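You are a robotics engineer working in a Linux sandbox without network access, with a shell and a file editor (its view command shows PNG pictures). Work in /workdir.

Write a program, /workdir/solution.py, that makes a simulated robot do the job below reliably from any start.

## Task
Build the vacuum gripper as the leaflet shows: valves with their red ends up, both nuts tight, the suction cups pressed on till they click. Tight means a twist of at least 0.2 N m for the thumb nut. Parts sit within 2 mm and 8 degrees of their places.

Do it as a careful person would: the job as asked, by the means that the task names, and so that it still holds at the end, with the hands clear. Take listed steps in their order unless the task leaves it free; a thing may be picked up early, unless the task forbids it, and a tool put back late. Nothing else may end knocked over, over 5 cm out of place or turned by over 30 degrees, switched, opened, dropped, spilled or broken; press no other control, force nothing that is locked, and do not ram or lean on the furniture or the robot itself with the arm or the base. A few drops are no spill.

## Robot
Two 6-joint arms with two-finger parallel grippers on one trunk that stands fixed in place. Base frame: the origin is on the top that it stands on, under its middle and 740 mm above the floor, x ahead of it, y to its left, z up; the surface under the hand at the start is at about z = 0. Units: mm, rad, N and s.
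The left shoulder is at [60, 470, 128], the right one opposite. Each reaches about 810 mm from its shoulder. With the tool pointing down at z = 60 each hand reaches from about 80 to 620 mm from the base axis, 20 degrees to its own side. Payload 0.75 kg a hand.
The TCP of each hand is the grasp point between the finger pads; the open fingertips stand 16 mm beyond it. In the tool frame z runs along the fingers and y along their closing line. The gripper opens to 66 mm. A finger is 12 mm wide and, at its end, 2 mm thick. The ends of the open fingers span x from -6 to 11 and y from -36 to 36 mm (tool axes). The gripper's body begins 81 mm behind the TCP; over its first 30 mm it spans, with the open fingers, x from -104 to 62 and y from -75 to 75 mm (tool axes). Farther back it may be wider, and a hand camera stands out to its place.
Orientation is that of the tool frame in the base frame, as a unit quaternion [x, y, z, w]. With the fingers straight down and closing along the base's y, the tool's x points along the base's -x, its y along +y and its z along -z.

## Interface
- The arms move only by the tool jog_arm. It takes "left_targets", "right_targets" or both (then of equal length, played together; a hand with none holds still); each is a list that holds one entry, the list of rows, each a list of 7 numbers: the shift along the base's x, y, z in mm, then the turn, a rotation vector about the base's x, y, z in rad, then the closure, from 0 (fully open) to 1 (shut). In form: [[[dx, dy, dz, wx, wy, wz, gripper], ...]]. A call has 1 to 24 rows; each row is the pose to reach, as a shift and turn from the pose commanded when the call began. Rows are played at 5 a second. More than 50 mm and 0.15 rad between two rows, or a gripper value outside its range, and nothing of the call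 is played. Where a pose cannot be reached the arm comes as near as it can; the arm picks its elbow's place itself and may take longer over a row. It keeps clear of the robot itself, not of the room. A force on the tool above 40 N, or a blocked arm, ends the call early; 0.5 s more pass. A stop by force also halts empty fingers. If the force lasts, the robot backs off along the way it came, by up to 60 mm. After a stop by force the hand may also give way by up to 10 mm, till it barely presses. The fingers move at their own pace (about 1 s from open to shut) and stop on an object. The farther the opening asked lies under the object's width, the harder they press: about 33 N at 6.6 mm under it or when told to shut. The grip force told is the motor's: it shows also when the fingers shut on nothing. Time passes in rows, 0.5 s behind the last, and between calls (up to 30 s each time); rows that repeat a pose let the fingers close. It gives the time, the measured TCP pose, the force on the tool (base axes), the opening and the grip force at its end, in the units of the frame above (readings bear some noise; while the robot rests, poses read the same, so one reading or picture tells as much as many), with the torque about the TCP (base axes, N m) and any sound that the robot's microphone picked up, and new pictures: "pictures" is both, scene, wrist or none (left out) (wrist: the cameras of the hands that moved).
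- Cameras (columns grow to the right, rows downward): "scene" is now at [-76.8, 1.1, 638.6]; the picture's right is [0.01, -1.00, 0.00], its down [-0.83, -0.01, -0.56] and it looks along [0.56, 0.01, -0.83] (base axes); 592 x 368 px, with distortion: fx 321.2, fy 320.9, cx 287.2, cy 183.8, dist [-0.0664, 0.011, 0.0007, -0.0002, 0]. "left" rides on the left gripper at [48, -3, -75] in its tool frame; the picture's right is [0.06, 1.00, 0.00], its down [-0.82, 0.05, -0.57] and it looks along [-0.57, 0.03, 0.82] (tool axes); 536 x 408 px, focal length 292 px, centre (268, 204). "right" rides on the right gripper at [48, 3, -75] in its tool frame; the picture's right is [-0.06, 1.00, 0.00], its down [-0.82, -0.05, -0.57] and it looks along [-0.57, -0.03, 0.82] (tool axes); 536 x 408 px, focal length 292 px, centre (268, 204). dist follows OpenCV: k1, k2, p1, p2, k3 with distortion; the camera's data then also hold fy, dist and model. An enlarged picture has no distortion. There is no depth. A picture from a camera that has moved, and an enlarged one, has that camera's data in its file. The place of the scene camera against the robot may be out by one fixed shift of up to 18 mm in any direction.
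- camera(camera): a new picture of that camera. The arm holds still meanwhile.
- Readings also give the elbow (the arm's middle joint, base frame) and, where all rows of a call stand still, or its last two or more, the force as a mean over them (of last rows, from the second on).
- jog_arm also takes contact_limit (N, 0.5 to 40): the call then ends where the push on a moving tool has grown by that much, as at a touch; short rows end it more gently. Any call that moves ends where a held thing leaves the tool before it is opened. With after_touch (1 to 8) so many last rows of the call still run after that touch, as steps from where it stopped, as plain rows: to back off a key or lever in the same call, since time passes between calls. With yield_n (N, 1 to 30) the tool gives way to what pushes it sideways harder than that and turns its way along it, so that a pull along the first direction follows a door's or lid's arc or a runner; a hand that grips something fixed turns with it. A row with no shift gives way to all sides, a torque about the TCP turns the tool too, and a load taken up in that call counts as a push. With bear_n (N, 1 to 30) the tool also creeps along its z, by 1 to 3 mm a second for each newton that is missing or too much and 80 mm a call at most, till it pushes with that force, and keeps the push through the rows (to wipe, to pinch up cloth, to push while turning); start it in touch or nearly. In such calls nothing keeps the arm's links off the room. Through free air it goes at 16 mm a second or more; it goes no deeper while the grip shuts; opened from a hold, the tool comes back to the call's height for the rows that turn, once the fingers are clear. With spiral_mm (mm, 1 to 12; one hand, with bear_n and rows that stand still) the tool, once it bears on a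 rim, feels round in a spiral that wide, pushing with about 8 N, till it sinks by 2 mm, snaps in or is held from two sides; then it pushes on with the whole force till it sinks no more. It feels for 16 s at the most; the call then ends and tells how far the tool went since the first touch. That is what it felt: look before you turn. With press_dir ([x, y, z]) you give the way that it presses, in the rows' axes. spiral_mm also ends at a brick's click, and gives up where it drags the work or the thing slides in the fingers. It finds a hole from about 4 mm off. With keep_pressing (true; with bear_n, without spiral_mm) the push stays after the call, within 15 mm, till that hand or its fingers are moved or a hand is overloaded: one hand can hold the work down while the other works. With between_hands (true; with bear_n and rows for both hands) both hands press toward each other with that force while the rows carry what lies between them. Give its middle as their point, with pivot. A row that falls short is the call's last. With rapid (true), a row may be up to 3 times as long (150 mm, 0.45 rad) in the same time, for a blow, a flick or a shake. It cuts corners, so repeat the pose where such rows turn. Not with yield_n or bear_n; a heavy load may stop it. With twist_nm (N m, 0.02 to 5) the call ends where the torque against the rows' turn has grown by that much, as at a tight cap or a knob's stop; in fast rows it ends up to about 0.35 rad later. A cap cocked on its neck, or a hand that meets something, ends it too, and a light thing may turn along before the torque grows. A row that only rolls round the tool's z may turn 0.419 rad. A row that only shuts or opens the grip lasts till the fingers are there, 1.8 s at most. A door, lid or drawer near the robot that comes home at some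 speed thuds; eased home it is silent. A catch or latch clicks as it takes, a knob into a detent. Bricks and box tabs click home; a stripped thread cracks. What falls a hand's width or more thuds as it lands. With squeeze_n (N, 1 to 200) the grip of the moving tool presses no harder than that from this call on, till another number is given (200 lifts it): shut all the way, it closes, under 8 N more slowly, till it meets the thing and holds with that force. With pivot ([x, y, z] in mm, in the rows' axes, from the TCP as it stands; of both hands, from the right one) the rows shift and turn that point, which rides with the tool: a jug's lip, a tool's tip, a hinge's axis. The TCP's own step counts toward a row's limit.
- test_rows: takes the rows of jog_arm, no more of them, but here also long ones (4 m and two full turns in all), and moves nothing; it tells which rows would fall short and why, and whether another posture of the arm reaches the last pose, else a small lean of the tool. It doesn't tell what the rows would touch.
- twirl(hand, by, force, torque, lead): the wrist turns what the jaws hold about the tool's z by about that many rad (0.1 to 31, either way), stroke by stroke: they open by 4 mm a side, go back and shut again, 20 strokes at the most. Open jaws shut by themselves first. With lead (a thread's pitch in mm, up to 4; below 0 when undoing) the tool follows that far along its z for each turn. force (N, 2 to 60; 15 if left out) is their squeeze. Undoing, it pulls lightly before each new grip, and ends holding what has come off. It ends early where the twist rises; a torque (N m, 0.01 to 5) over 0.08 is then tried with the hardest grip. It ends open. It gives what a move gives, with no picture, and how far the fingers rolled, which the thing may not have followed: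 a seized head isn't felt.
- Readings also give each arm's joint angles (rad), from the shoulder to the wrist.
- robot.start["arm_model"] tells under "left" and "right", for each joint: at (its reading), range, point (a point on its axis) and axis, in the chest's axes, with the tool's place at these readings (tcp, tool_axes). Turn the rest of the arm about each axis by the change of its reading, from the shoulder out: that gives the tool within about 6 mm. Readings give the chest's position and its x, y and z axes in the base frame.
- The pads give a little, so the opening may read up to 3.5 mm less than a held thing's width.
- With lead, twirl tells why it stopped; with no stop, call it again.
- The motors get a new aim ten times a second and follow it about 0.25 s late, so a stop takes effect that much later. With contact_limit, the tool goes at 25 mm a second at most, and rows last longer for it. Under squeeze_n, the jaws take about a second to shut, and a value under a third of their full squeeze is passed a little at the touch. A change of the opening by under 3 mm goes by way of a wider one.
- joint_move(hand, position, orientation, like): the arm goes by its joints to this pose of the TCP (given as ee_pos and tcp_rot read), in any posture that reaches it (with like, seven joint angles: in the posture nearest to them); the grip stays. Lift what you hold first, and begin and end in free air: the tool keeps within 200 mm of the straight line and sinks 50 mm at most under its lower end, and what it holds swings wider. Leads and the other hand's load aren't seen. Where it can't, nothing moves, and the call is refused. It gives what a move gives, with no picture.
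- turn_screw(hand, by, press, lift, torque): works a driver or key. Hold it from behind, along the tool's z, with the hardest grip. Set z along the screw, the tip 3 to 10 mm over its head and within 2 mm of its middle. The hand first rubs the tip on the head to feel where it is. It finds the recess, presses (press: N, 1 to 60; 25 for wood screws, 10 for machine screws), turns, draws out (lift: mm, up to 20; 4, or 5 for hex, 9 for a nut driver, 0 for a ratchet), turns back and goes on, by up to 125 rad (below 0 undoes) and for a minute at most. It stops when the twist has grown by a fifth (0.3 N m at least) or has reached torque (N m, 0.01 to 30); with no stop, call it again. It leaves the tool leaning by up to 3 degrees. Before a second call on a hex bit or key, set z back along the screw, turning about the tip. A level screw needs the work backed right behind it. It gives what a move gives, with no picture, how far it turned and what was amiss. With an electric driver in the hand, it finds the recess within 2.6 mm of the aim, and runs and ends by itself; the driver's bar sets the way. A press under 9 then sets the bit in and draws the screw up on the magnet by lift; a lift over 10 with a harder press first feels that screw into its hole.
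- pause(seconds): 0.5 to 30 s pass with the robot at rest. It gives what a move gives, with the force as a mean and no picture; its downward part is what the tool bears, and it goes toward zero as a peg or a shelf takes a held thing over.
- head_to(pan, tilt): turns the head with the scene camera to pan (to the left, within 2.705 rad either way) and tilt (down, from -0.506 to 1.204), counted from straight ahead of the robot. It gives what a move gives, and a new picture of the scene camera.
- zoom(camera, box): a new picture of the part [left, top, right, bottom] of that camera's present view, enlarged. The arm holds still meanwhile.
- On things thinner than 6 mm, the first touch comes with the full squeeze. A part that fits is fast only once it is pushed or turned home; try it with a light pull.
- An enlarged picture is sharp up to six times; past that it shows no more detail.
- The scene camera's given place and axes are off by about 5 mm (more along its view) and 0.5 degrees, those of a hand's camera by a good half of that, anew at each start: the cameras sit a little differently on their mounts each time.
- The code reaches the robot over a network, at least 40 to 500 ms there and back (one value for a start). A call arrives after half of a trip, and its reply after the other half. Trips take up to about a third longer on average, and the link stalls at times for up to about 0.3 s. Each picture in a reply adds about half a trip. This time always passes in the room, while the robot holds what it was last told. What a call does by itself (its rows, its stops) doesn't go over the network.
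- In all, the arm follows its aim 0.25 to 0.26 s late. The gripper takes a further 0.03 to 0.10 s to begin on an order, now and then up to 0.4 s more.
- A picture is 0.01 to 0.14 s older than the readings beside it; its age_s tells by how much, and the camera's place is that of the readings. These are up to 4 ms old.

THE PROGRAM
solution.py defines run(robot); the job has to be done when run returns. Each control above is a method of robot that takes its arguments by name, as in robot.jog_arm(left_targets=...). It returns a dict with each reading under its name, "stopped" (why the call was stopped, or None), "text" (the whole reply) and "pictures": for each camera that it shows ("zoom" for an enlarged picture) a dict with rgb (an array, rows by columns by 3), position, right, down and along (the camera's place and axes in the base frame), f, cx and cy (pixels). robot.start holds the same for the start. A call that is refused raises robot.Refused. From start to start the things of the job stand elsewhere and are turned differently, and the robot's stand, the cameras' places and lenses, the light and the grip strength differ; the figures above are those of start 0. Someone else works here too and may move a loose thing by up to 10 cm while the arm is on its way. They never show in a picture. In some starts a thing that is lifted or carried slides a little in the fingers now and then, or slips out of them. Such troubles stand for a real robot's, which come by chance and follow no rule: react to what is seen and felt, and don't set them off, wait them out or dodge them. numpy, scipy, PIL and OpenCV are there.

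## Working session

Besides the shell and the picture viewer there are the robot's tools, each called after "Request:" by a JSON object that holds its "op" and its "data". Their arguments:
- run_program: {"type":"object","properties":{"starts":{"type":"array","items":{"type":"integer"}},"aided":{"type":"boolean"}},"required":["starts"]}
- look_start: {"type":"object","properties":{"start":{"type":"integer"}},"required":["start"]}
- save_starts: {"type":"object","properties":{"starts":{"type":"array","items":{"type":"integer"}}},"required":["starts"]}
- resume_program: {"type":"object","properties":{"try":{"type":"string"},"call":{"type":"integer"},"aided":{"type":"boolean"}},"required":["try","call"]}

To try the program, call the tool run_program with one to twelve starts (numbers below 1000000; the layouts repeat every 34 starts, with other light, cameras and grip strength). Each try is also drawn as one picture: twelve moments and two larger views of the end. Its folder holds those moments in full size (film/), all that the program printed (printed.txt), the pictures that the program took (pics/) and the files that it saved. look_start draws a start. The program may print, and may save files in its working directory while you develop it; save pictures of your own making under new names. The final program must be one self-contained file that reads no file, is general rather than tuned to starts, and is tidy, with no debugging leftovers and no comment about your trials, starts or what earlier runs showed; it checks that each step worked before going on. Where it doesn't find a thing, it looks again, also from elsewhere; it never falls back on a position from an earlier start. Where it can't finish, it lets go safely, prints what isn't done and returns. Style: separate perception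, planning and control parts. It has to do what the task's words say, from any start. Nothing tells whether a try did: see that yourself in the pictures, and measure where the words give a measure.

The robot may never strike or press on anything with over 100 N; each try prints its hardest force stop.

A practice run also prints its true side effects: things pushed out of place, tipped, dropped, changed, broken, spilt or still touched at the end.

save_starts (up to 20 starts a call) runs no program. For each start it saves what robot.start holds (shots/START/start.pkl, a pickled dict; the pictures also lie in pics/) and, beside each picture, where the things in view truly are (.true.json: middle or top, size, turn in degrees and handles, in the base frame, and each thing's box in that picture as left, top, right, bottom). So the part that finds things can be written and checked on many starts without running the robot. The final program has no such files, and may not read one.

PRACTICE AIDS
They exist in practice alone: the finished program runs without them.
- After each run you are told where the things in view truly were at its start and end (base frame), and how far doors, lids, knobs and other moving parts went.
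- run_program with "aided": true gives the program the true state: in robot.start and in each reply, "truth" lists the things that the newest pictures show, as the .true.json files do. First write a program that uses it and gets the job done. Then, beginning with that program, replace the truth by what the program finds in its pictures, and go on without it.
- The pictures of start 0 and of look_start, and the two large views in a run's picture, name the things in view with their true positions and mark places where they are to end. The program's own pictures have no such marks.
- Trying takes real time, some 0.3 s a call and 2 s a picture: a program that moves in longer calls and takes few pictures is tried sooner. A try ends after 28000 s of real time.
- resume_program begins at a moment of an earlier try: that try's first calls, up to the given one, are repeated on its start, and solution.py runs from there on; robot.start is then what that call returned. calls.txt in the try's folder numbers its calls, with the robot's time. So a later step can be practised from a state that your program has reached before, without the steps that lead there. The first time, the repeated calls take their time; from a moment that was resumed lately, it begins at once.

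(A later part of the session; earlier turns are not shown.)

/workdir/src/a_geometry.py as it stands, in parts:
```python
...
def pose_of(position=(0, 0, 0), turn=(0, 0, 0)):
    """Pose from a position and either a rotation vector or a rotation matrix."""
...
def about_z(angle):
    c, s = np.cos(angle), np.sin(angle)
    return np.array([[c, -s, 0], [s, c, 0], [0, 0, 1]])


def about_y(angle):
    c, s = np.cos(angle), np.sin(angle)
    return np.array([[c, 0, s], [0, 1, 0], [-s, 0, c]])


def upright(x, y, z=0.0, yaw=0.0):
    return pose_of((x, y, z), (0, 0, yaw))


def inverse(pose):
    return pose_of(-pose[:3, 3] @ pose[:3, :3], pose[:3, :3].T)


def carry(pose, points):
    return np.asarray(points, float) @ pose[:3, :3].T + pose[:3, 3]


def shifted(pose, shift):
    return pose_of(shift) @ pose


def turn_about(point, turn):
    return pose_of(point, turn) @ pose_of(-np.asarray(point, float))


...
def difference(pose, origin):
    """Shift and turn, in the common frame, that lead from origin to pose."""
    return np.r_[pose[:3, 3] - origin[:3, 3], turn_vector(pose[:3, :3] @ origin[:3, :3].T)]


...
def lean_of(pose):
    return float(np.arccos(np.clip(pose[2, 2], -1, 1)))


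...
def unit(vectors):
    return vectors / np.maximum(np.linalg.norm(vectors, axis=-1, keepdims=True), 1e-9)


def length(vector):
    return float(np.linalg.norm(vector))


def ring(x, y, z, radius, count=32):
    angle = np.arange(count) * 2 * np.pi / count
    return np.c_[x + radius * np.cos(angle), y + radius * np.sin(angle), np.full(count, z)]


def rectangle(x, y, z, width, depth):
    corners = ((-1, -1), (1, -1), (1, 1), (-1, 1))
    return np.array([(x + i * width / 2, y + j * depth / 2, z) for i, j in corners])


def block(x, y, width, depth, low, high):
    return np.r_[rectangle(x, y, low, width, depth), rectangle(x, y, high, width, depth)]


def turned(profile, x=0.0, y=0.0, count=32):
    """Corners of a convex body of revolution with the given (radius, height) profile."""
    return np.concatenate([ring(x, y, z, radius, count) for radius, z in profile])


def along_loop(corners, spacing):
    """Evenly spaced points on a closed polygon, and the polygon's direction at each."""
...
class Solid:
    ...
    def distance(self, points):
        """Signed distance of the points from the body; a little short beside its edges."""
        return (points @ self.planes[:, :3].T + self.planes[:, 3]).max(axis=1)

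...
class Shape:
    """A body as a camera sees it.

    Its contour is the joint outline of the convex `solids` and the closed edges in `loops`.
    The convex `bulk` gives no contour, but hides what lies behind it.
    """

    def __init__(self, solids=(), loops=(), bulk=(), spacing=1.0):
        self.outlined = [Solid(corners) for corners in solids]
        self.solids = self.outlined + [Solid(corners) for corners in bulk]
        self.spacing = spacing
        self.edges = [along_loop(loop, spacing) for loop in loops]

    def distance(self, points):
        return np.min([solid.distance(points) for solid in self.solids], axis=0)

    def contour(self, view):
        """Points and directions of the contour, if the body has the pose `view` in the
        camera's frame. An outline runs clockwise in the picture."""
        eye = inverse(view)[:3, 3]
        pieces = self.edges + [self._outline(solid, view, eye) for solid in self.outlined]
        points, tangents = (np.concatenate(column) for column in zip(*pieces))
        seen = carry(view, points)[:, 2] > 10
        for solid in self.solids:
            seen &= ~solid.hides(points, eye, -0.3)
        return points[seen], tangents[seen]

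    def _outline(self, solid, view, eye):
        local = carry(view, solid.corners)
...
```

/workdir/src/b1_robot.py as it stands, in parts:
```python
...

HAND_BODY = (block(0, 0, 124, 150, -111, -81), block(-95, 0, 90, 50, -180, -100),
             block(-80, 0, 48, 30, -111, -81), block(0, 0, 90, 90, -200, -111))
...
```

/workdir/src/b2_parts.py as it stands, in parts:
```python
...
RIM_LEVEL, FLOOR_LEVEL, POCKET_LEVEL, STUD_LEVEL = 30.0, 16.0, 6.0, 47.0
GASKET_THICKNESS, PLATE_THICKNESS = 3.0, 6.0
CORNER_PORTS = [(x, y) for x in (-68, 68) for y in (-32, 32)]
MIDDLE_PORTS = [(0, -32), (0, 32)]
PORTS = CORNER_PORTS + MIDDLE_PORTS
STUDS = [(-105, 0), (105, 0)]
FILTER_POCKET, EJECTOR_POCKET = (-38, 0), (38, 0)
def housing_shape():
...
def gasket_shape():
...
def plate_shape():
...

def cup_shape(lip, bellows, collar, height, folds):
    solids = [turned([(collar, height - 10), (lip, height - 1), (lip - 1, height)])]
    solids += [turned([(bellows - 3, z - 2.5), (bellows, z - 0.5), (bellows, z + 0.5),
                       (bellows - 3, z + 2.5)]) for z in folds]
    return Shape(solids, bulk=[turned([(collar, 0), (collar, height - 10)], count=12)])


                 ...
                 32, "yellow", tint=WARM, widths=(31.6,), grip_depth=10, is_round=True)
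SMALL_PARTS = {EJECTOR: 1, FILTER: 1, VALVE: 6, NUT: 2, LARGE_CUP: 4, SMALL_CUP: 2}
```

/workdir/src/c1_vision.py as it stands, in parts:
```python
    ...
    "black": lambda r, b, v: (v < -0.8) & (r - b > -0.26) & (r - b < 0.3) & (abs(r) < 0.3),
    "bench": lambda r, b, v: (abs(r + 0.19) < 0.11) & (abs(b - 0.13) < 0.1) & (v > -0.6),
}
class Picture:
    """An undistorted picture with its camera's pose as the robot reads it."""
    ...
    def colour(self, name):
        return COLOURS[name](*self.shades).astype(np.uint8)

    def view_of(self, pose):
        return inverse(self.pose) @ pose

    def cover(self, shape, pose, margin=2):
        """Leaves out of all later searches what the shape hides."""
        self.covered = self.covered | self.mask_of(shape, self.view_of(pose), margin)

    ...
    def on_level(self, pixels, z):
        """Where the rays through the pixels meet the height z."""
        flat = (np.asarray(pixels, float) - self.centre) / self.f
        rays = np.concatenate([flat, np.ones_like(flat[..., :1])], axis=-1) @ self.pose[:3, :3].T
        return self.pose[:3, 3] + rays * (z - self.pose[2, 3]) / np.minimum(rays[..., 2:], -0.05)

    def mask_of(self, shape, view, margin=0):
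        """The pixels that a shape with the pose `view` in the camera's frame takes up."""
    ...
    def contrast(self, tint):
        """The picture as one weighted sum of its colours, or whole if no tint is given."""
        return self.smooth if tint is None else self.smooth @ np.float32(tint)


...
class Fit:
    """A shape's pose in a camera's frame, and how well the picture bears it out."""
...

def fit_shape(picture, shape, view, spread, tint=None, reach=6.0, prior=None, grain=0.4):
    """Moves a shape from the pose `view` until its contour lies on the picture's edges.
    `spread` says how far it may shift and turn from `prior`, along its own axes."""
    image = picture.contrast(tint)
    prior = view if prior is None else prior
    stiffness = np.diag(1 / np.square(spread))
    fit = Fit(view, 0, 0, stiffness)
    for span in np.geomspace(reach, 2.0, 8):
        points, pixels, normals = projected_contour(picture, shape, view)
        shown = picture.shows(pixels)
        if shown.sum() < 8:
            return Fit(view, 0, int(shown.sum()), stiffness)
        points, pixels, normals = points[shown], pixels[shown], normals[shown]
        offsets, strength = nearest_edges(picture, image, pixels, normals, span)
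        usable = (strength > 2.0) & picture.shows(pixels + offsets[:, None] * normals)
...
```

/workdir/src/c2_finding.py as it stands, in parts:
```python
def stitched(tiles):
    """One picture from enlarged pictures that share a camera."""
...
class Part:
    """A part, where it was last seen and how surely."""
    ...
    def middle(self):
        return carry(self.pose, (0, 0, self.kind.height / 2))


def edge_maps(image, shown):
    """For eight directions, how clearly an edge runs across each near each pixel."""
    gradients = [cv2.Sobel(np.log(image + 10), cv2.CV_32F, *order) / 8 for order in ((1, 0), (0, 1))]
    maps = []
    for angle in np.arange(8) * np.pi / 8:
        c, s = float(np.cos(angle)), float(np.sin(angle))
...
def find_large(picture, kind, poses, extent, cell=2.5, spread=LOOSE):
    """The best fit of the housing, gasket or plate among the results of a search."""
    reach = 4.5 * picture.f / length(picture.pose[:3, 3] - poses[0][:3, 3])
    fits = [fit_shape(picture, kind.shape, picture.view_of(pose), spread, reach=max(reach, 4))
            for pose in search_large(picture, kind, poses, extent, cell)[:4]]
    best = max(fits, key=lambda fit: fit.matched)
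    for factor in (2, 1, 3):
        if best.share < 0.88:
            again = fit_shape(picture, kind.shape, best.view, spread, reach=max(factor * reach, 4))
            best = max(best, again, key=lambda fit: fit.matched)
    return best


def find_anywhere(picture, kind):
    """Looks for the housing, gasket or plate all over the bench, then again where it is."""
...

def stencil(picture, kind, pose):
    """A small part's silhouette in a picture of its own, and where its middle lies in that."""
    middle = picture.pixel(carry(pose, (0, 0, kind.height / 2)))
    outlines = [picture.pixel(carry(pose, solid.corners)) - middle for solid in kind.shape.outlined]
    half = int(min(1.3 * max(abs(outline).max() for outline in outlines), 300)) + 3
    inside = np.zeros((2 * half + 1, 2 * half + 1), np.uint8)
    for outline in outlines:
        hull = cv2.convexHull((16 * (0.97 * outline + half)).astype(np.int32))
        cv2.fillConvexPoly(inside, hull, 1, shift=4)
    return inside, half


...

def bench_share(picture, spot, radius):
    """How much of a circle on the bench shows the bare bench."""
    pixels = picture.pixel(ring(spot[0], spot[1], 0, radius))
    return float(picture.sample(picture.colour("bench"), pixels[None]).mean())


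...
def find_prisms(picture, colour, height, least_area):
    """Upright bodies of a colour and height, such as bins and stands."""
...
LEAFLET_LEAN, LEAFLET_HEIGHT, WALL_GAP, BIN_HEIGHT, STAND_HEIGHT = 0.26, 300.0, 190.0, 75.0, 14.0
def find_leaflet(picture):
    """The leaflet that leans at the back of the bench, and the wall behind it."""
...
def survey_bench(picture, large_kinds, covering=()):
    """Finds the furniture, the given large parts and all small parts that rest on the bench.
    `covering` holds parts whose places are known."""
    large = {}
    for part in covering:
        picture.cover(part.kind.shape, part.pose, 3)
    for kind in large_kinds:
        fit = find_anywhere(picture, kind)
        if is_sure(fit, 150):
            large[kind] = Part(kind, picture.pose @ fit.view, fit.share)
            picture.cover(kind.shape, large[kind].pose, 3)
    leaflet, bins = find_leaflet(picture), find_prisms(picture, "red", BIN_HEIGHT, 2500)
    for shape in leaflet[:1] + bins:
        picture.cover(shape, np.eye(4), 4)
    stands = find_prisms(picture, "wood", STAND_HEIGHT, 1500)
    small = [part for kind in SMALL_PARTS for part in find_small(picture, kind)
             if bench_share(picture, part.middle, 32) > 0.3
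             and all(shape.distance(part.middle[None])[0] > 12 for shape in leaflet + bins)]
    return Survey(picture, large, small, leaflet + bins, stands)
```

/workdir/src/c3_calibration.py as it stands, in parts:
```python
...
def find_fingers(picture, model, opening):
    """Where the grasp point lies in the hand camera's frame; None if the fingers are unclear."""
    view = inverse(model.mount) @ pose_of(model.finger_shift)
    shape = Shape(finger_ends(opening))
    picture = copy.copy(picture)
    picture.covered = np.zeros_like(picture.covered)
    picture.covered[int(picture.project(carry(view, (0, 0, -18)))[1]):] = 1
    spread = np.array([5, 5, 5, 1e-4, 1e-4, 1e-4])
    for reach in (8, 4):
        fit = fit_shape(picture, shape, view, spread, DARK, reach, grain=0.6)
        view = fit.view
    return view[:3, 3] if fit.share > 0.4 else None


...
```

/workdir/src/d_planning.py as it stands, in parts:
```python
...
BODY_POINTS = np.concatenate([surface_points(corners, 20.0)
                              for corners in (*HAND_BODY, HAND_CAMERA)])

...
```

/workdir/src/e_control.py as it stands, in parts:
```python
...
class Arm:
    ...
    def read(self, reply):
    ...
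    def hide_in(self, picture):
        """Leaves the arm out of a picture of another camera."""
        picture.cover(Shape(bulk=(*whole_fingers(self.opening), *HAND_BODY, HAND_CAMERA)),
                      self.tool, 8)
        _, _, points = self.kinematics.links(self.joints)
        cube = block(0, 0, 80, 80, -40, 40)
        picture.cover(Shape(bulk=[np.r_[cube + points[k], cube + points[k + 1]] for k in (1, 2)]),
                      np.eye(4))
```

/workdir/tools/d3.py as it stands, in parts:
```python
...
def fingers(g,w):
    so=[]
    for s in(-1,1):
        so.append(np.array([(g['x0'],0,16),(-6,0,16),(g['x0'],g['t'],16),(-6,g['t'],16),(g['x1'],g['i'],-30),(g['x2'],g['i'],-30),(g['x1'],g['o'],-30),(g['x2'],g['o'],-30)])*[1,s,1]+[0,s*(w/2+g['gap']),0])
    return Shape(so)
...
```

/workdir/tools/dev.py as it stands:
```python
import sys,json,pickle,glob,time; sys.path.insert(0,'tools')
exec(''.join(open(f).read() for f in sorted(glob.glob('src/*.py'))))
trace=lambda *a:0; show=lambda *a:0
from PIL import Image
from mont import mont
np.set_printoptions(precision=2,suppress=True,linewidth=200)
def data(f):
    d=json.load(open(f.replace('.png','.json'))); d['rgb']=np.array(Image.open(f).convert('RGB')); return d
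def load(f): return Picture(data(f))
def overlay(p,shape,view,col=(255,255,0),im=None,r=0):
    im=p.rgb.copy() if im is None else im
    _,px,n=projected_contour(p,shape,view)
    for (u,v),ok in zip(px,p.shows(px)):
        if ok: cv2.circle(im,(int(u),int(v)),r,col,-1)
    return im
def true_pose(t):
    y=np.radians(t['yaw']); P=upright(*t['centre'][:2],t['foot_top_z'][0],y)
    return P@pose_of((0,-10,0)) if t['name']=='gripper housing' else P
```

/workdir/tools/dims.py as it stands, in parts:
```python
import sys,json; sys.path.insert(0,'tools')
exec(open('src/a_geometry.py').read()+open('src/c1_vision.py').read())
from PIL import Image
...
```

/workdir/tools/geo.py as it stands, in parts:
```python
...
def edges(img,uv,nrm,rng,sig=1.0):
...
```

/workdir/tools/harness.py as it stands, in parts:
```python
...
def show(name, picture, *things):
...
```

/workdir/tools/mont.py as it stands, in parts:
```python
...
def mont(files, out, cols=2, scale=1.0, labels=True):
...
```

View /workdir/v/a.png

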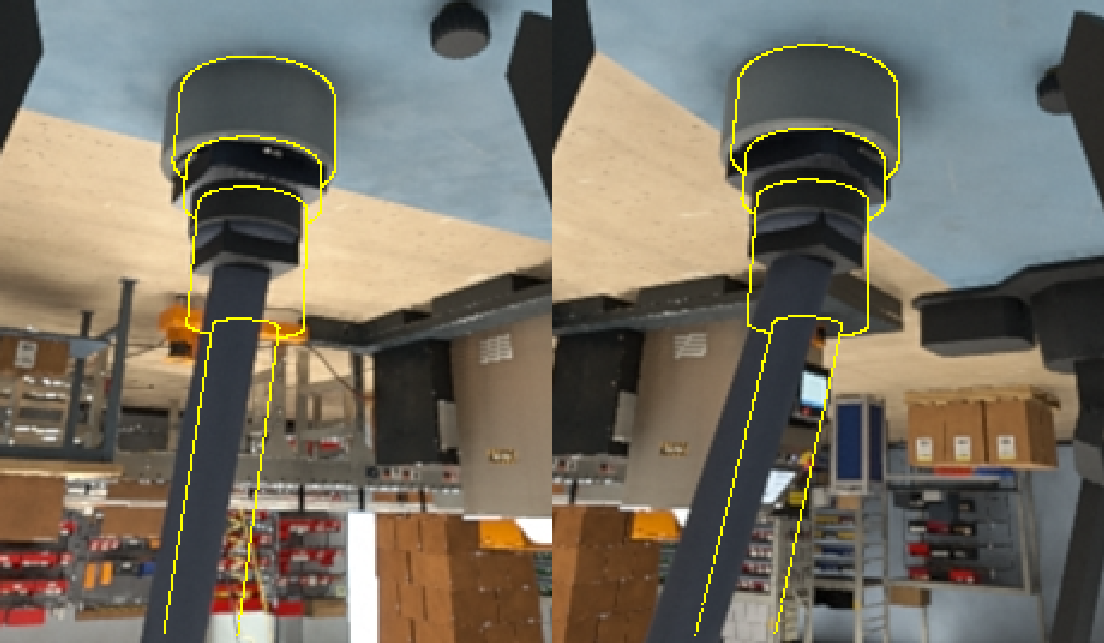

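```bash
cd /workdir && cp -r src /tmp/src_old && cat > /tmp/p.py <<'EOF'
def sub(path, old, new):
    s=open(path).read(); assert s.count(old)==1,(path,old,s.count(old)); open(path,'w').write(s.replace(old,new))
a='src/a_geometry.py'
sub(a,'''    The convex `bulk` gives no contour, but hides what lies behind it.
    """

    def __init__(self, solids=(), loops=(), bulk=(), spacing=1.0):''','''    The convex `bulk` gives no contour, but hides what lies behind it. `holes` are the edges
    of dark holes that show from above.
    """

    def __init__(self, solids=(), loops=(), bulk=(), holes=(), spacing=1.0):''')
sub(a,'''        self.edges = [along_loop(loop, spacing) for loop in loops]
''','''        self.edges = [along_loop(loop, spacing) for loop in loops]
        self.holes = [along_loop(loop, spacing) for loop in holes]
        self.corners = np.concatenate([solid.corners for solid in self.solids])
''')
sub(a,'''        return points[seen], tangents[seen]

    def _outline''','''        pieces = [(points[seen], tangents[seen])]
        pieces += [hole for hole in self.holes if unit(eye - hole[0][0])[2] > 0.5]
        return tuple(np.concatenate(column) for column in zip(*pieces))

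    def _outline''')
b='src/b2_parts.py'
s=open(b).read()
s=s[:s.index("def cup_shape")]+'''def cup_shape(lip, bellows, collar, height, folds, hollow):
    solids = [turned([(collar, height - 10), (lip, height - 1), (lip - 1, height)])]
    solids += [turned([(bellows - 3, z - 2.5), (bellows, z - 0.5), (bellows, z + 0.5),
                       (bellows - 3, z + 2.5)]) for z in folds]
    solids += [turned([(collar, 0), (collar, height - 10)], count=16)]
    return Shape(solids, holes=[ring(0, 0, height - hollow, 2.45)])


def ejector_shape():
    body = np.r_[rectangle(0, 0, 0, 15.4, 29.4), block(0, 0, 18, 32, 1.3, 22)]
    return Shape([body], holes=[ring(0, y, 22, 4.2) for y in (-8.3, 8.3)])


def discs(radius, low, high, ys=(0,)):
    return Shape([turned([(radius, low), (radius, high)], 0, y, 16) for y in ys])


@dataclass(eq=False)
class Kind:
    """A kind of part, how it looks and how it is held."""
    name: str
    shape: Shape
    height: float
    colour: str = None
    marker: tuple = None        # a colour, and the shape at the top that has it
    tint: tuple = None          # weights of red, green and blue that set it off from the bench
    grain: float = 0.4          # how far its edges stray from the model, in pixels
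    widths: tuple = ()          # between the fingers, closing along its x and along its y
    grip_depth: float = 10.0    # how far the fingertips reach below its top
    squeeze: float = 200.0      # N
    lying: float = np.pi / 2    # how far it leans when it lies on its side
    waist: float = None         # the height at which it is taken when it lies
    is_round: bool = True


WARM, COLD, DARK = (0.5, 0, -0.5), (-0.5, 0, 0.5), (-0.33, -0.33, -0.33)
HOUSING = Kind("housing", housing_shape(), RIM_LEVEL, is_round=False)
GASKET = Kind("gasket", gasket_shape(), GASKET_THICKNESS, "green", widths=(20,), grip_depth=9,
              squeeze=15, is_round=False)
PLATE = Kind("cup plate", plate_shape(), 24, "yellow", widths=(22, 18), grip_depth=14,
             is_round=False)
EJECTOR = Kind("ejector", ejector_shape(), 22, "orange", ("black", discs(4.2, 21.5, 22, (-8.3, 8.3))),
               WARM, widths=(18, 32), waist=13, is_round=False)
FILTER = Kind("filter", Shape([turned([(11.4, 0), (12.4, 1), (12.4, 20.3), (10.7, 22)])]), 22,
              "pale", ("white", discs(12, 19.5, 22)), (1, 0, -0.8), widths=(24.8,), waist=13)
VALVE = Kind("valve", Shape([turned([(6, 0), (7.4, 1.4), (7.4, 21.6), (7, 22)])],
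                            holes=[ring(0, 0, 22, 2.3)]),
             22, "red or olive", ("red", discs(7.4, 18.5, 22)), WARM, widths=(14.8,), waist=13)
NUT = Kind("thumb nut", Shape([turned([(12.5, 8), (13.5, 9), (13.5, 18.5), (12, 20)]),
                               turned([(8.5, 0), (8.5, 8)], count=16)]),
           20, "black", tint=DARK, grain=1.5, widths=(27,), grip_depth=12, waist=14)
LARGE_CUP = Kind("large cup", cup_shape(20.9, 15.9, 10, 36, (15.5, 23.5), 7.5), 36, "blue",
                 tint=COLD, widths=(41.8,), lying=1.3, waist=35)
SMALL_CUP = Kind("small cup", cup_shape(15.8, 12, 8, 32, (15, 21.6), 6), 32, "yellow",
                 tint=WARM, widths=(31.6,), lying=1.33, waist=31)
SMALL_KINDS = (EJECTOR, FILTER, VALVE, NUT, LARGE_CUP, SMALL_CUP)

# The leaflet's steps: a kind of part and its seats in the housing's frame.
PLATE_LEVEL = RIM_LEVEL + GASKET_THICKNESS
PLATE_TOP = PLATE_LEVEL + PLATE_THICKNESS
STEPS = [(kind, [upright(x, y, z) for x, y in places]) for kind, places, z in (
    (EJECTOR, [EJECTOR_POCKET], POCKET_LEVEL),
    (FILTER, [FILTER_POCKET], POCKET_LEVEL),
    (VALVE, PORTS, POCKET_LEVEL),
    (GASKET, [(0, 0)], RIM_LEVEL),
    (PLATE, [(0, 0)], PLATE_LEVEL),
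    (NUT, STUDS, PLATE_TOP),
    (LARGE_CUP, CORNER_PORTS, PLATE_TOP + 3),
    (SMALL_CUP, MIDDLE_PORTS, PLATE_TOP + 3))]
'''
open(b,'w').write(s)

c='src/c1_vision.py'
sub(c,'''def fit_shape(picture, shape, view, spread, tint=None, reach=6.0, prior=None, grain=0.4):
    """Moves a shape from the pose `view` until its contour lies on the picture's edges.
    `spread` says how far it may shift and turn from `prior`, along its own axes."""
    image = picture.contrast(tint)
    prior = view if prior is None else prior
    stiffness = np.diag(1 / np.square(spread))
    fit = Fit(view, 0, 0, stiffness)''','''def fit_shape(picture, shape, view, spread, reach, tint=None, grain=0.4, frame=None):
    """Moves a shape from the pose `view` until its contour lies on the picture's edges, which
    may be `reach` pixels away. `spread` says how far it may shift and turn, along the axes of
    `frame` or else its own."""
    image, prior = picture.contrast(tint), view
    axes = np.eye(3) if frame is None else (inverse(picture.view_of(frame)) @ view)[:3, :3]
    stiffness = np.kron(np.eye(2), axes) / np.array(spread)[:, None]
    stiffness = stiffness.T @ stiffness
    fit = Fit(view, 0, 0, stiffness)''')
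sub('src/c3_calibration.py',"fit_shape(picture, shape, view, spread, DARK, reach, grain=0.6)","fit_shape(picture, shape, view, spread, reach, DARK, 0.6)")

f='src/c2_finding.py'
s=open(f).read()
s=s.replace("spread, reach=max(reach, 4))","spread, max(reach, 4))").replace("spread, reach=max(factor * reach, 4))","spread, max(factor * reach, 4))")
s=s.replace('''        return carry(self.pose, (0, 0, self.kind.height / 2))

''','''        return carry(self.pose, (0, 0, self.kind.height / 2))

    @property
    def rest(self):
        lean = lean_of(self.pose)
        return "upright" if lean < 0.7 else "lying" if lean < 2.3 else "upside down"

''',1)
i,j=s.index("def stencil("),s.index("def bench_share")
s=s[:i]+'''def outlines_of(picture, shape, pose):
    return [picture.pixel(carry(pose, solid.corners)) for solid in shape.solids]


def stencil(outlines, middle, half):
    """A square picture around a pixel with the outlines filled in."""
    inside = np.zeros((2 * half + 1, 2 * half + 1), np.uint8)
    for outline in outlines:
        hull = cv2.convexHull((16 * (0.97 * (outline - middle) + half)).astype(np.int32))
        cv2.fillConvexPoly(inside, hull, 1, shift=4)
    return inside


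def window(image, middle, half, border=0):
    """The square of the image around a pixel, filled with `border` beyond the image."""
    move = np.float32([[1, 0, half - int(middle[0])], [0, 1, half - int(middle[1])]])
    return cv2.warpAffine(image, move, (2 * half + 1,) * 2, flags=cv2.INTER_NEAREST,
                          borderValue=border)


def resting_poses(kind, rest):
    """The ways in which a part rests on the level z = 0, with its middle over the origin."""
    if rest == "lying":
        leans = [about_y(kind.lying) @ about_z(spin) for spin in (0, np.pi / 2)[:len(kind.widths)]]
        yaws = np.arange(20) * np.pi / 10
    else:
        leans = [about_y(0 if rest == "upright" else np.pi)]
        yaws = [0] if kind.is_round else np.arange(12) * np.pi / 12
    for lean, yaw in itertools.product(leans, yaws):
        turn = about_z(yaw) @ lean
        x, y, _ = turn[:, 2] * kind.height / 2
        yield pose_of((-x, -y, -(kind.shape.corners @ turn[2]).min()), turn)


def marker_agreement(picture, part, marker):
    """How well the marker's colour shows where it should on a part, and nowhere else on it."""
    view = picture.view_of(part.pose)
    whole = picture.mask_of(part.kind.shape, view) & (1 - picture.covered)
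    expected = picture.mask_of(part.kind.marker[1], view) & whole
    if inverse(view)[2, 3] < part.kind.height:
        expected &= 1 - picture.mask_of(part.kind.shape, view @ pose_of((0, 0, -3.5)))
    seen, slack = marker & whole, 0.05 * whole.sum() + 1
    return float(((seen & expected).sum() + slack) / ((seen | expected).sum() + slack))


def match_silhouette(picture, kind, rest, mask, pixel, slide, level):
    """Slides a resting pose about a pixel to where its silhouette best fills the mask."""
    middle = carry(rest, (0, 0, kind.height / 2))
    outlines = outlines_of(picture, kind.shape,
                           shifted(rest, picture.on_level(pixel, level + middle[2]) - middle))
    half = int(min(1.3 * max(abs(outline - pixel).max() for outline in outlines), 300)) + 3
    inside = stencil(outlines, pixel, half)
    around = cv2.dilate(inside, np.ones((half // 5 * 2 + 3,) * 2)) - inside
    seen = 1 - window(picture.covered, pixel, half + slide, 1).astype(np.float32)
    filled = window(mask, pixel, half + slide) * seen
    within, beside, visible = (
        cv2.matchTemplate(image, template.astype(np.float32), cv2.TM_CCORR)
        for image, template in ((filled, inside), (filled, around), (seen, inside)))
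    score = within / np.maximum(visible, 0.75 * inside.sum()) - 0.6 * beside / around.sum()
    _, value, _, place = cv2.minMaxLoc(score)
    spot = picture.on_level(np.floor(pixel) + 0.5 + place - slide, level + middle[2])
    return Part(kind, shifted(rest, spot - middle), value)


def best_silhouette(picture, kind, mask, marker, pixel, slide, level):
    """The part near a pixel in the resting pose that best explains the colours there."""
    best = Part(kind, np.eye(4), -1.0)
    for rest, doubt in (("upright", 0), ("upside down", 0.06), ("lying", 0.08)):
        if best.score > 0.9:
            break
        parts = [match_silhouette(picture, kind, pose, mask, pixel, slide, level)
                 for pose in resting_poses(kind, rest)]
        for part in sorted(parts, key=lambda part: -part.score)[:6]:
            part.score -= doubt
            if kind.marker:
                part.score -= 0.3 * (1 - marker_agreement(picture, part, marker))
            best = max(best, part, key=lambda part: part.score)
    return best


def find_small(picture, kind, level=0.0):
    """All parts of a kind that rest on the given level in the picture, the clearest first."""
    mask = picture.colour(kind.colour)
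    marker = picture.colour(kind.marker[0]) if kind.marker else None
    if kind is EJECTOR:
        mask |= marker & cv2.morphologyEx(mask, cv2.MORPH_CLOSE, np.ones((31, 31)))
    mask = cv2.morphologyEx(mask, cv2.MORPH_CLOSE, np.ones((3, 3)))
    mask = cv2.morphologyEx(mask, cv2.MORPH_OPEN, np.ones((3, 3)))
    picture = copy.copy(picture)
    _, _, blobs, centres = cv2.connectedComponentsWithStats(mask & (1 - picture.covered))
    found = []
    for (_, _, width, height, area), pixel in zip(blobs[1:], centres[1:] + 0.5):
        spot = picture.on_level(pixel, level)
        expected = (kind.widths[0] * picture.f / length(spot - picture.pose[:3, 3])) ** 2
        if not 0.3 * expected < area < 8 * expected or not -100 < spot[0] < 750:
            continue
        for _ in range(1 + int(area / expected / 0.9)):
            part = best_silhouette(picture, kind, mask, marker, pixel, max(width, height) // 2,
                                   level)
            if part.score < 0.4:
                break
            found.append(part)
            picture.cover(kind.shape, part.pose, 1)
    return sorted(found, key=lambda part: -part.score)


def fit_part(picture, kind, pose, spread, reach=6.0, frame=None):
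    """Fits a part near a pose. Gives its pose and the fit."""
    fit = fit_shape(picture, kind.shape, picture.view_of(pose), spread, reach, kind.tint,
                    kind.grain, frame)
    return picture.pose @ fit.view, fit


def refined(picture, part):
    """A resting small part, placed exactly by its edges."""
    give = 0.005 if part.rest != "lying" else 0.03
    pose, fit = fit_part(picture, part.kind, part.pose, (3, 3, 1.5, give, give, 0.2),
                         frame=np.eye(4))
    return Part(part.kind, pose if fit.share > 0.5 else part.pose, part.score)


def find_held(picture, kind, tool, held):
    """A part's pose in the tool's frame, near `held` or slid from there between the fingers.
    None if the picture doesn't bear out any."""
    spread = (2, 0.3, 2, 0.004, 0.02, 0.004)
    pose, best = fit_part(picture, kind, tool @ held, spread, 8, tool)
    if best.share < 0.85:
        for aside, down, turn in itertools.product((0, -3, 3), (0, 4, 8), (0, -0.15, 0.15)):
            slid = pose_of((aside, 0, down)) @ turn_about((0, 0, 10), (0, turn, 0)) @ held
            other, fit = fit_part(picture, kind, tool @ slid, (2, 0.3, 2, 0.004, 0.08, 0.004), 8,
                                  tool)
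            if fit.share > best.share + 0.05 and fit.matched > best.matched:
                pose, best = other, fit
    trace("   held", kind.name, difference(inverse(tool) @ pose, held) * [1, 1, 1, 57, 57, 57], best.matched, best.visible)
    show("held " + kind.name, picture, (kind.shape, best.view))
    return inverse(tool) @ pose if best.share > 0.55 and best.matched > 15 else None


'''+s[j:]
s=s.replace("for kind in SMALL_PARTS for part","for kind in SMALL_KINDS for part")
open(f,'w').write(s)
EOF
python /tmp/p.py && sed -i 's/SMALL_PARTS/SMALL_KINDS/' src/d_planning.py && cat > tools/surv.py <<'EOF'
__name__='x'
exec(open('/workdir/tools/dims2.py').read())
for s in (1,2,6,7,9,12):
    rec=pickle.load(open(f'runs/007_start{s}/rec.pkl','rb'))
    p=stitched([Picture(d) for d in rec['pics'][1:5]])
    t=time.process_time(); sv=survey_bench(p,(GASKET,PLATE,HOUSING)); t=time.process_time()-t
    print(s,round(t,1),[k.name for k in sv.large])
    for k in SMALL_KINDS:
        print('   ',k.name,[(q.rest[:2] if q.rest!='upright' else '')+'%.2f'%q.score+('' if q.score>.6 and q.rest=='upright' else str(q.middle[:2].round())) for q in sv.small if q.kind is k])
EOF
python tools/surv.py
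```

```text
1 2.7 ['gasket', 'cup plate', 'housing']
    ejector ['up0.73[431. 213.]']
    filter ['0.88', 'up0.46[18. 44.]']
    valve ['0.88', '0.87', '0.87', '0.85', '0.82', '0.80', '0.41[614. 577.]']
    thumb nut ['0.93', '0.91', '0.82']
    large cup ['0.97', '0.93', '0.92', '0.91']
    small cup ['0.79', '0.77']
2 2.7 ['gasket', 'cup plate', 'housing']
    ejector ['up0.55[399. -30.]']
    filter ['0.71', 'up0.46[ -3. -42.]', 'up0.40[-0. 49.]']
    valve ['0.79', '0.78', '0.78', '0.76', '0.75', '0.73', '0.51[ 596. -651.]']
    thumb nut ['0.84', '0.80', 'ly0.69[ 384. -323.]', 'ly0.60[-6. 33.]']
    large cup ['0.95', '0.93', '0.93', '0.91']
    small cup ['0.81', '0.69']
6 2.9 ['gasket', 'cup plate', 'housing']
    ejector ['up0.63[389. 218.]']
    filter ['0.92', 'up0.45[-3. 54.]', 'up0.44[ -4. -38.]']
    valve ['0.81', '0.80', '0.80', '0.80', '0.78', '0.78']
    thumb nut ['0.94', '0.92', '0.86', 'ly0.58[24. -6.]', 'ly0.56[-8. 37.]', 'ly0.52[-13. -20.]', 'ly0.51[29. 14.]']
    large cup ['0.95', '0.93', '0.92', '0.91']
    small cup ['0.88', '0.74']
7 2.8 ['gasket', 'cup plate', 'housing']
    ejector ['up0.74[424. 361.]']
    filter ['0.87', 'up0.45[ -4. -43.]', 'up0.44[-2. 53.]']
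    valve ['0.86', '0.85', '0.85', '0.84', '0.83', '0.82', 'ly0.43[305. 624.]', 'ly0.40[ 600. -648.]']
    thumb nut ['0.96', '0.94', '0.85', 'ly0.59[22. -9.]', 'ly0.59[-18. -24.]', 'ly0.46[27. 12.]', '0.45[  6. -24.]']
    large cup ['0.93', '0.92', '0.92', '0.88']
    small cup ['0.79', '0.76']
9 2.7 ['gasket', 'cup plate', 'housing']
    ejector ['up0.70[433.   6.]']
    filter ['0.95', 'up0.44[-2. 52.]', 'up0.40[ -4. -41.]']
    valve ['0.86', '0.84', '0.84', '0.82', '0.81', '0.80']
    thumb nut ['0.89', '0.82', '0.69', 'ly0.52[-15. -22.]']
    large cup ['0.95', '0.94', '0.94', '0.92']
    small cup ['0.86', '0.74']
12 2.6 ['gasket', 'cup plate', 'housing']
    ejector ['up0.72[319. 410.]']
    filter ['0.91', 'up0.45[ 15. -48.]', 'up0.43[17. 45.]']
    valve ['0.85', '0.82', '0.82', '0.81', '0.81', '0.80']
    thumb nut ['0.91', '0.85', '0.82']
    large cup ['0.93', '0.92', '0.90', '0.89']
    small cup ['0.77', '0.75']
```

```bash
cd /workdir && cat > /tmp/t.py <<'EOF'
__name__='x'
exec(open('/workdir/tools/dims2.py').read())
ims=[]
for s in (1,2,6,7,9,12):
    rec=pickle.load(open(f'runs/007_start{s}/rec.pkl','rb'))
    p=stitched([Picture(d) for d in rec['pics'][1:5]])
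    sv=survey_bench(p,(GASKET,PLATE,HOUSING))
    e=[q for q in sv.small if q.kind is EJECTOR][0]
    u,v=p.pixel(e.middle).astype(int)
    r,b,vv=[x[v-25:v+25,u-25:u+25] for x in p.shades]
    o=p.colour('orange')[v-25:v+25,u-25:u+25]>0
    print(s,'orange v',np.percentile(vv[o],[10,50,90]),'min v',vv[15:35,15:35].min(), 'nuts',[q.middle[:2].round() for q in sv.small if q.kind is NUT][:3])
    ims+=[cv2.resize(x,(200,200),interpolation=cv2.INTER_NEAREST) for x in (p.rgb[v-25:v+25,u-25:u+25], np.dstack([o*255,(vv<-.45)*255,(vv<-.8)*255]).astype(np.uint8))]
mont(ims,'v/a.png',6)
EOF
python /tmp/t.py
```

```text
1 orange v [-0.29 -0.09  0.23] min v -1.1111015877557993 nuts [array([144., -47.]), array([474., -37.]), array([342., 616.])]
2 orange v [-0.48 -0.    0.25] min v -0.9464768967462778 nuts [array([446.,  87.]), array([331., 614.]), array([ 384., -323.])]
6 orange v [-0.42  0.03  0.23] min v -1.075423677904725 nuts [array([380., 171.]), array([489.,  37.]), array([334., 626.])]
7 orange v [-0.31 -0.15  0.15] min v -1.1831466755701303 nuts [array([116., 113.]), array([477., -15.]), array([329., 627.])]
9 orange v [-0.34 -0.11  0.2 ] min v -1.034811933977723 nuts [array([223.,  67.]), array([ 364., -135.]), array([333., 627.])]
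12 orange v [-0.44 -0.18  0.17] min v -1.35379572723639 nuts [array([184., 111.]), array([ 495., -225.]), array([343., 607.])]
```

View /workdir/v/a.png

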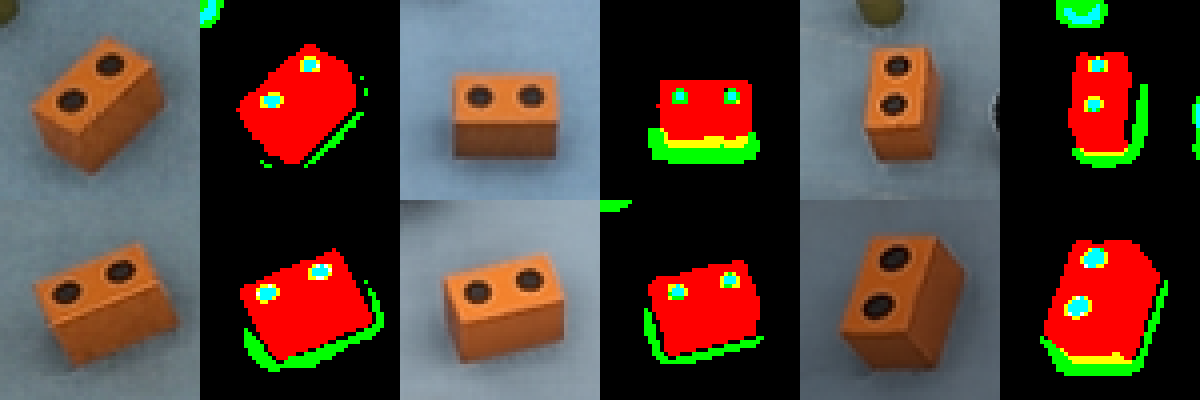

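```bash
cd /workdir && cat > /tmp/p.py <<'EOF'
def sub(path, old, new):
    s=open(path).read(); assert s.count(old)==1,(path,old,s.count(old)); open(path,'w').write(s.replace(old,new))
f='src/c2_finding.py'
s=open(f).read()
i,j=s.index("def marker_agreement("),s.index("def match_silhouette")
s=s[:i]+'''def marker_agreement(picture, part, marker):
    """How well the marker's colour shows where it should on a part, and nowhere else on it."""
    kind, view = part.kind, picture.view_of(part.pose)
    whole, expected, body = (picture.mask_of(*placed) for placed in (
        (kind.shape, view), (kind.marker[1], view), (kind.shape, view @ pose_of((0, 0, -3.5)))))
    if inverse(view)[2, 3] < kind.height:
        expected &= 1 - body
    x, y, width, height = cv2.boundingRect(whole)
    area = np.s_[max(y - 1, 0):y + height + 1, max(x - 1, 0):x + width + 1]
    near = np.ones((2 * int(1.5 * picture.f / view[2, 3] + 0.5) + 1,) * 2, np.uint8)
    inner = cv2.erode(whole[area], near) & (1 - picture.covered[area])
    seen, expected = marker[area], expected[area]
    agreed = (seen & cv2.dilate(expected, near)) + (expected & cv2.dilate(seen, near))
    slack = 0.03 * inner.sum() + 1
    return float(((agreed * inner).sum() + slack) / (((seen + expected) * inner).sum() + slack))


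'''+s[j:]
i=s.index("@dataclass\nclass Survey")
s=s[:i]+'''def find_furniture(picture):
    """The leaflet, the wall and the bins; they are left out of later searches in the picture."""
    furniture = find_leaflet(picture) + find_prisms(picture, "red", BIN_HEIGHT, 2500)
    cover_furniture(picture, furniture)
    return furniture


def cover_furniture(picture, furniture):
    for shape in furniture:
        if shape.corners[:, 2].max() < 2 * LEAFLET_HEIGHT:
            picture.cover(shape, np.eye(4), 4)


def find_on_bench(picture, kind, furniture):
    """The parts of a kind that rest on the open bench."""
    return [part for part in find_small(picture, kind)
            if abs(part.middle[1]) < 580 and bench_share(picture, part.middle, 32) > 0.25
            and all(shape.distance(part.middle[None])[0] > 6 for shape in furniture)]
'''
open(f,'w').write(s)
sub('src/c1_vision.py','''    "bench": lambda''','''    "dark": lambda r, b, v: v < -0.7,
    "bench": lambda''')
sub('src/b2_parts.py','("black", discs(4.2','("dark", discs(4.2')
s=open('src/b1_robot.py').read()
i=s.index("HAND_BODY =")
s=s[:i]+'''HAND_BODY = (block(-5, 0, 66, 150, -111, -81), block(-66, 0, 76, 50, -111, -81),
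             block(-95, 0, 90, 50, -180, -100), block(0, 0, 90, 90, -200, -111),
             block(45, 0, 34, 34, -111, -72))


def trunk_shape(shoulders):
    """The post that bears the head, and the feet of the arms."""
    bulk = [turned([(49, 0), (49, 45)], count=12), turned([(42, 45), (31, 105)], count=12),
            np.r_[ring(0, 0, 105, 19, 12), ring(-105, 0, 500, 19, 12)]]
    for x, y, _ in shoulders:
        bulk += [turned([(105, 0), (105, 20)], x, y, 8), turned([(70, 0), (70, 170)], x, y, 12)]
    return Shape(bulk=bulk)
'''
open('src/b1_robot.py','w').write(s)
EOF
python /tmp/p.py && sed -i 's/(\*HAND_BODY, HAND_CAMERA)/HAND_BODY/' src/d_planning.py && sed -i 's/, \*HAND_BODY, HAND_CAMERA)/, *HAND_BODY)/' src/e_control.py && cat > tools/surv.py <<'EOF'
__name__='x'
exec(open('/workdir/tools/dims2.py').read())
trunk=trunk_shape([(60,470,128),(60,-470,128)])
for s in (1,2,6,7,9,12):
    rec=pickle.load(open(f'runs/007_start{s}/rec.pkl','rb'))
    p=stitched([Picture(d) for d in rec['pics'][1:5]])
    t=time.process_time()
    for k in (GASKET,PLATE,HOUSING):
        fit=find_anywhere(p,k); p.cover(k.shape,p.pose@fit.view,3)
    fu=find_furniture(p); p.cover(trunk,np.eye(4),12)
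    print(s,' | '.join(k.name[:7]+' '+' '.join((q.rest[:2] if q.rest!='upright' else '')+'%d'%(100*q.score)+('' if q.score>.6 and q.rest=='upright' else str(q.middle[:2].round())) for q in find_on_bench(p,k,fu)) for k in SMALL_KINDS), round(time.process_time()-t,1))
EOF
python tools/surv.py
```

```text
1 ejector 71 | filter 93 | valve 91 90 89 88 88 86 48[614. 577.] | thumb n 93 91 ly62[163. 429.] ly57[ 163. -433.] | large c 96 93 92 90 | small c 79 76 2.4
2 ejector 51[396. -30.] | filter 76 | valve 84 84 83 83 82 81 | thumb n 88 83 ly69[ 384. -323.] | large c 95 92 92 90 | small c 80 68 2.3
6 ejector 64 | filter 95 | valve 87 85 85 84 84 83 | thumb n 94 92 | large c 94 93 91 91 | small c 88 73 2.3
7 ejector 78 | filter 94 | valve 91 89 88 88 88 87 | thumb n 96 94 | large c 93 92 91 88 | small c 79 76 2.3
9 ejector 71 | filter 96 | valve 91 88 88 85 85 84 | thumb n 89 82 | large c 94 93 93 91 | small c 86 73 2.2
12 ejector 77 | filter 94 | valve 88 88 87 87 86 85 42[606. 566.] | thumb n 91 84 ly60[160. 423.] | large c 92 92 89 89 | small c 77 75 2.3
```

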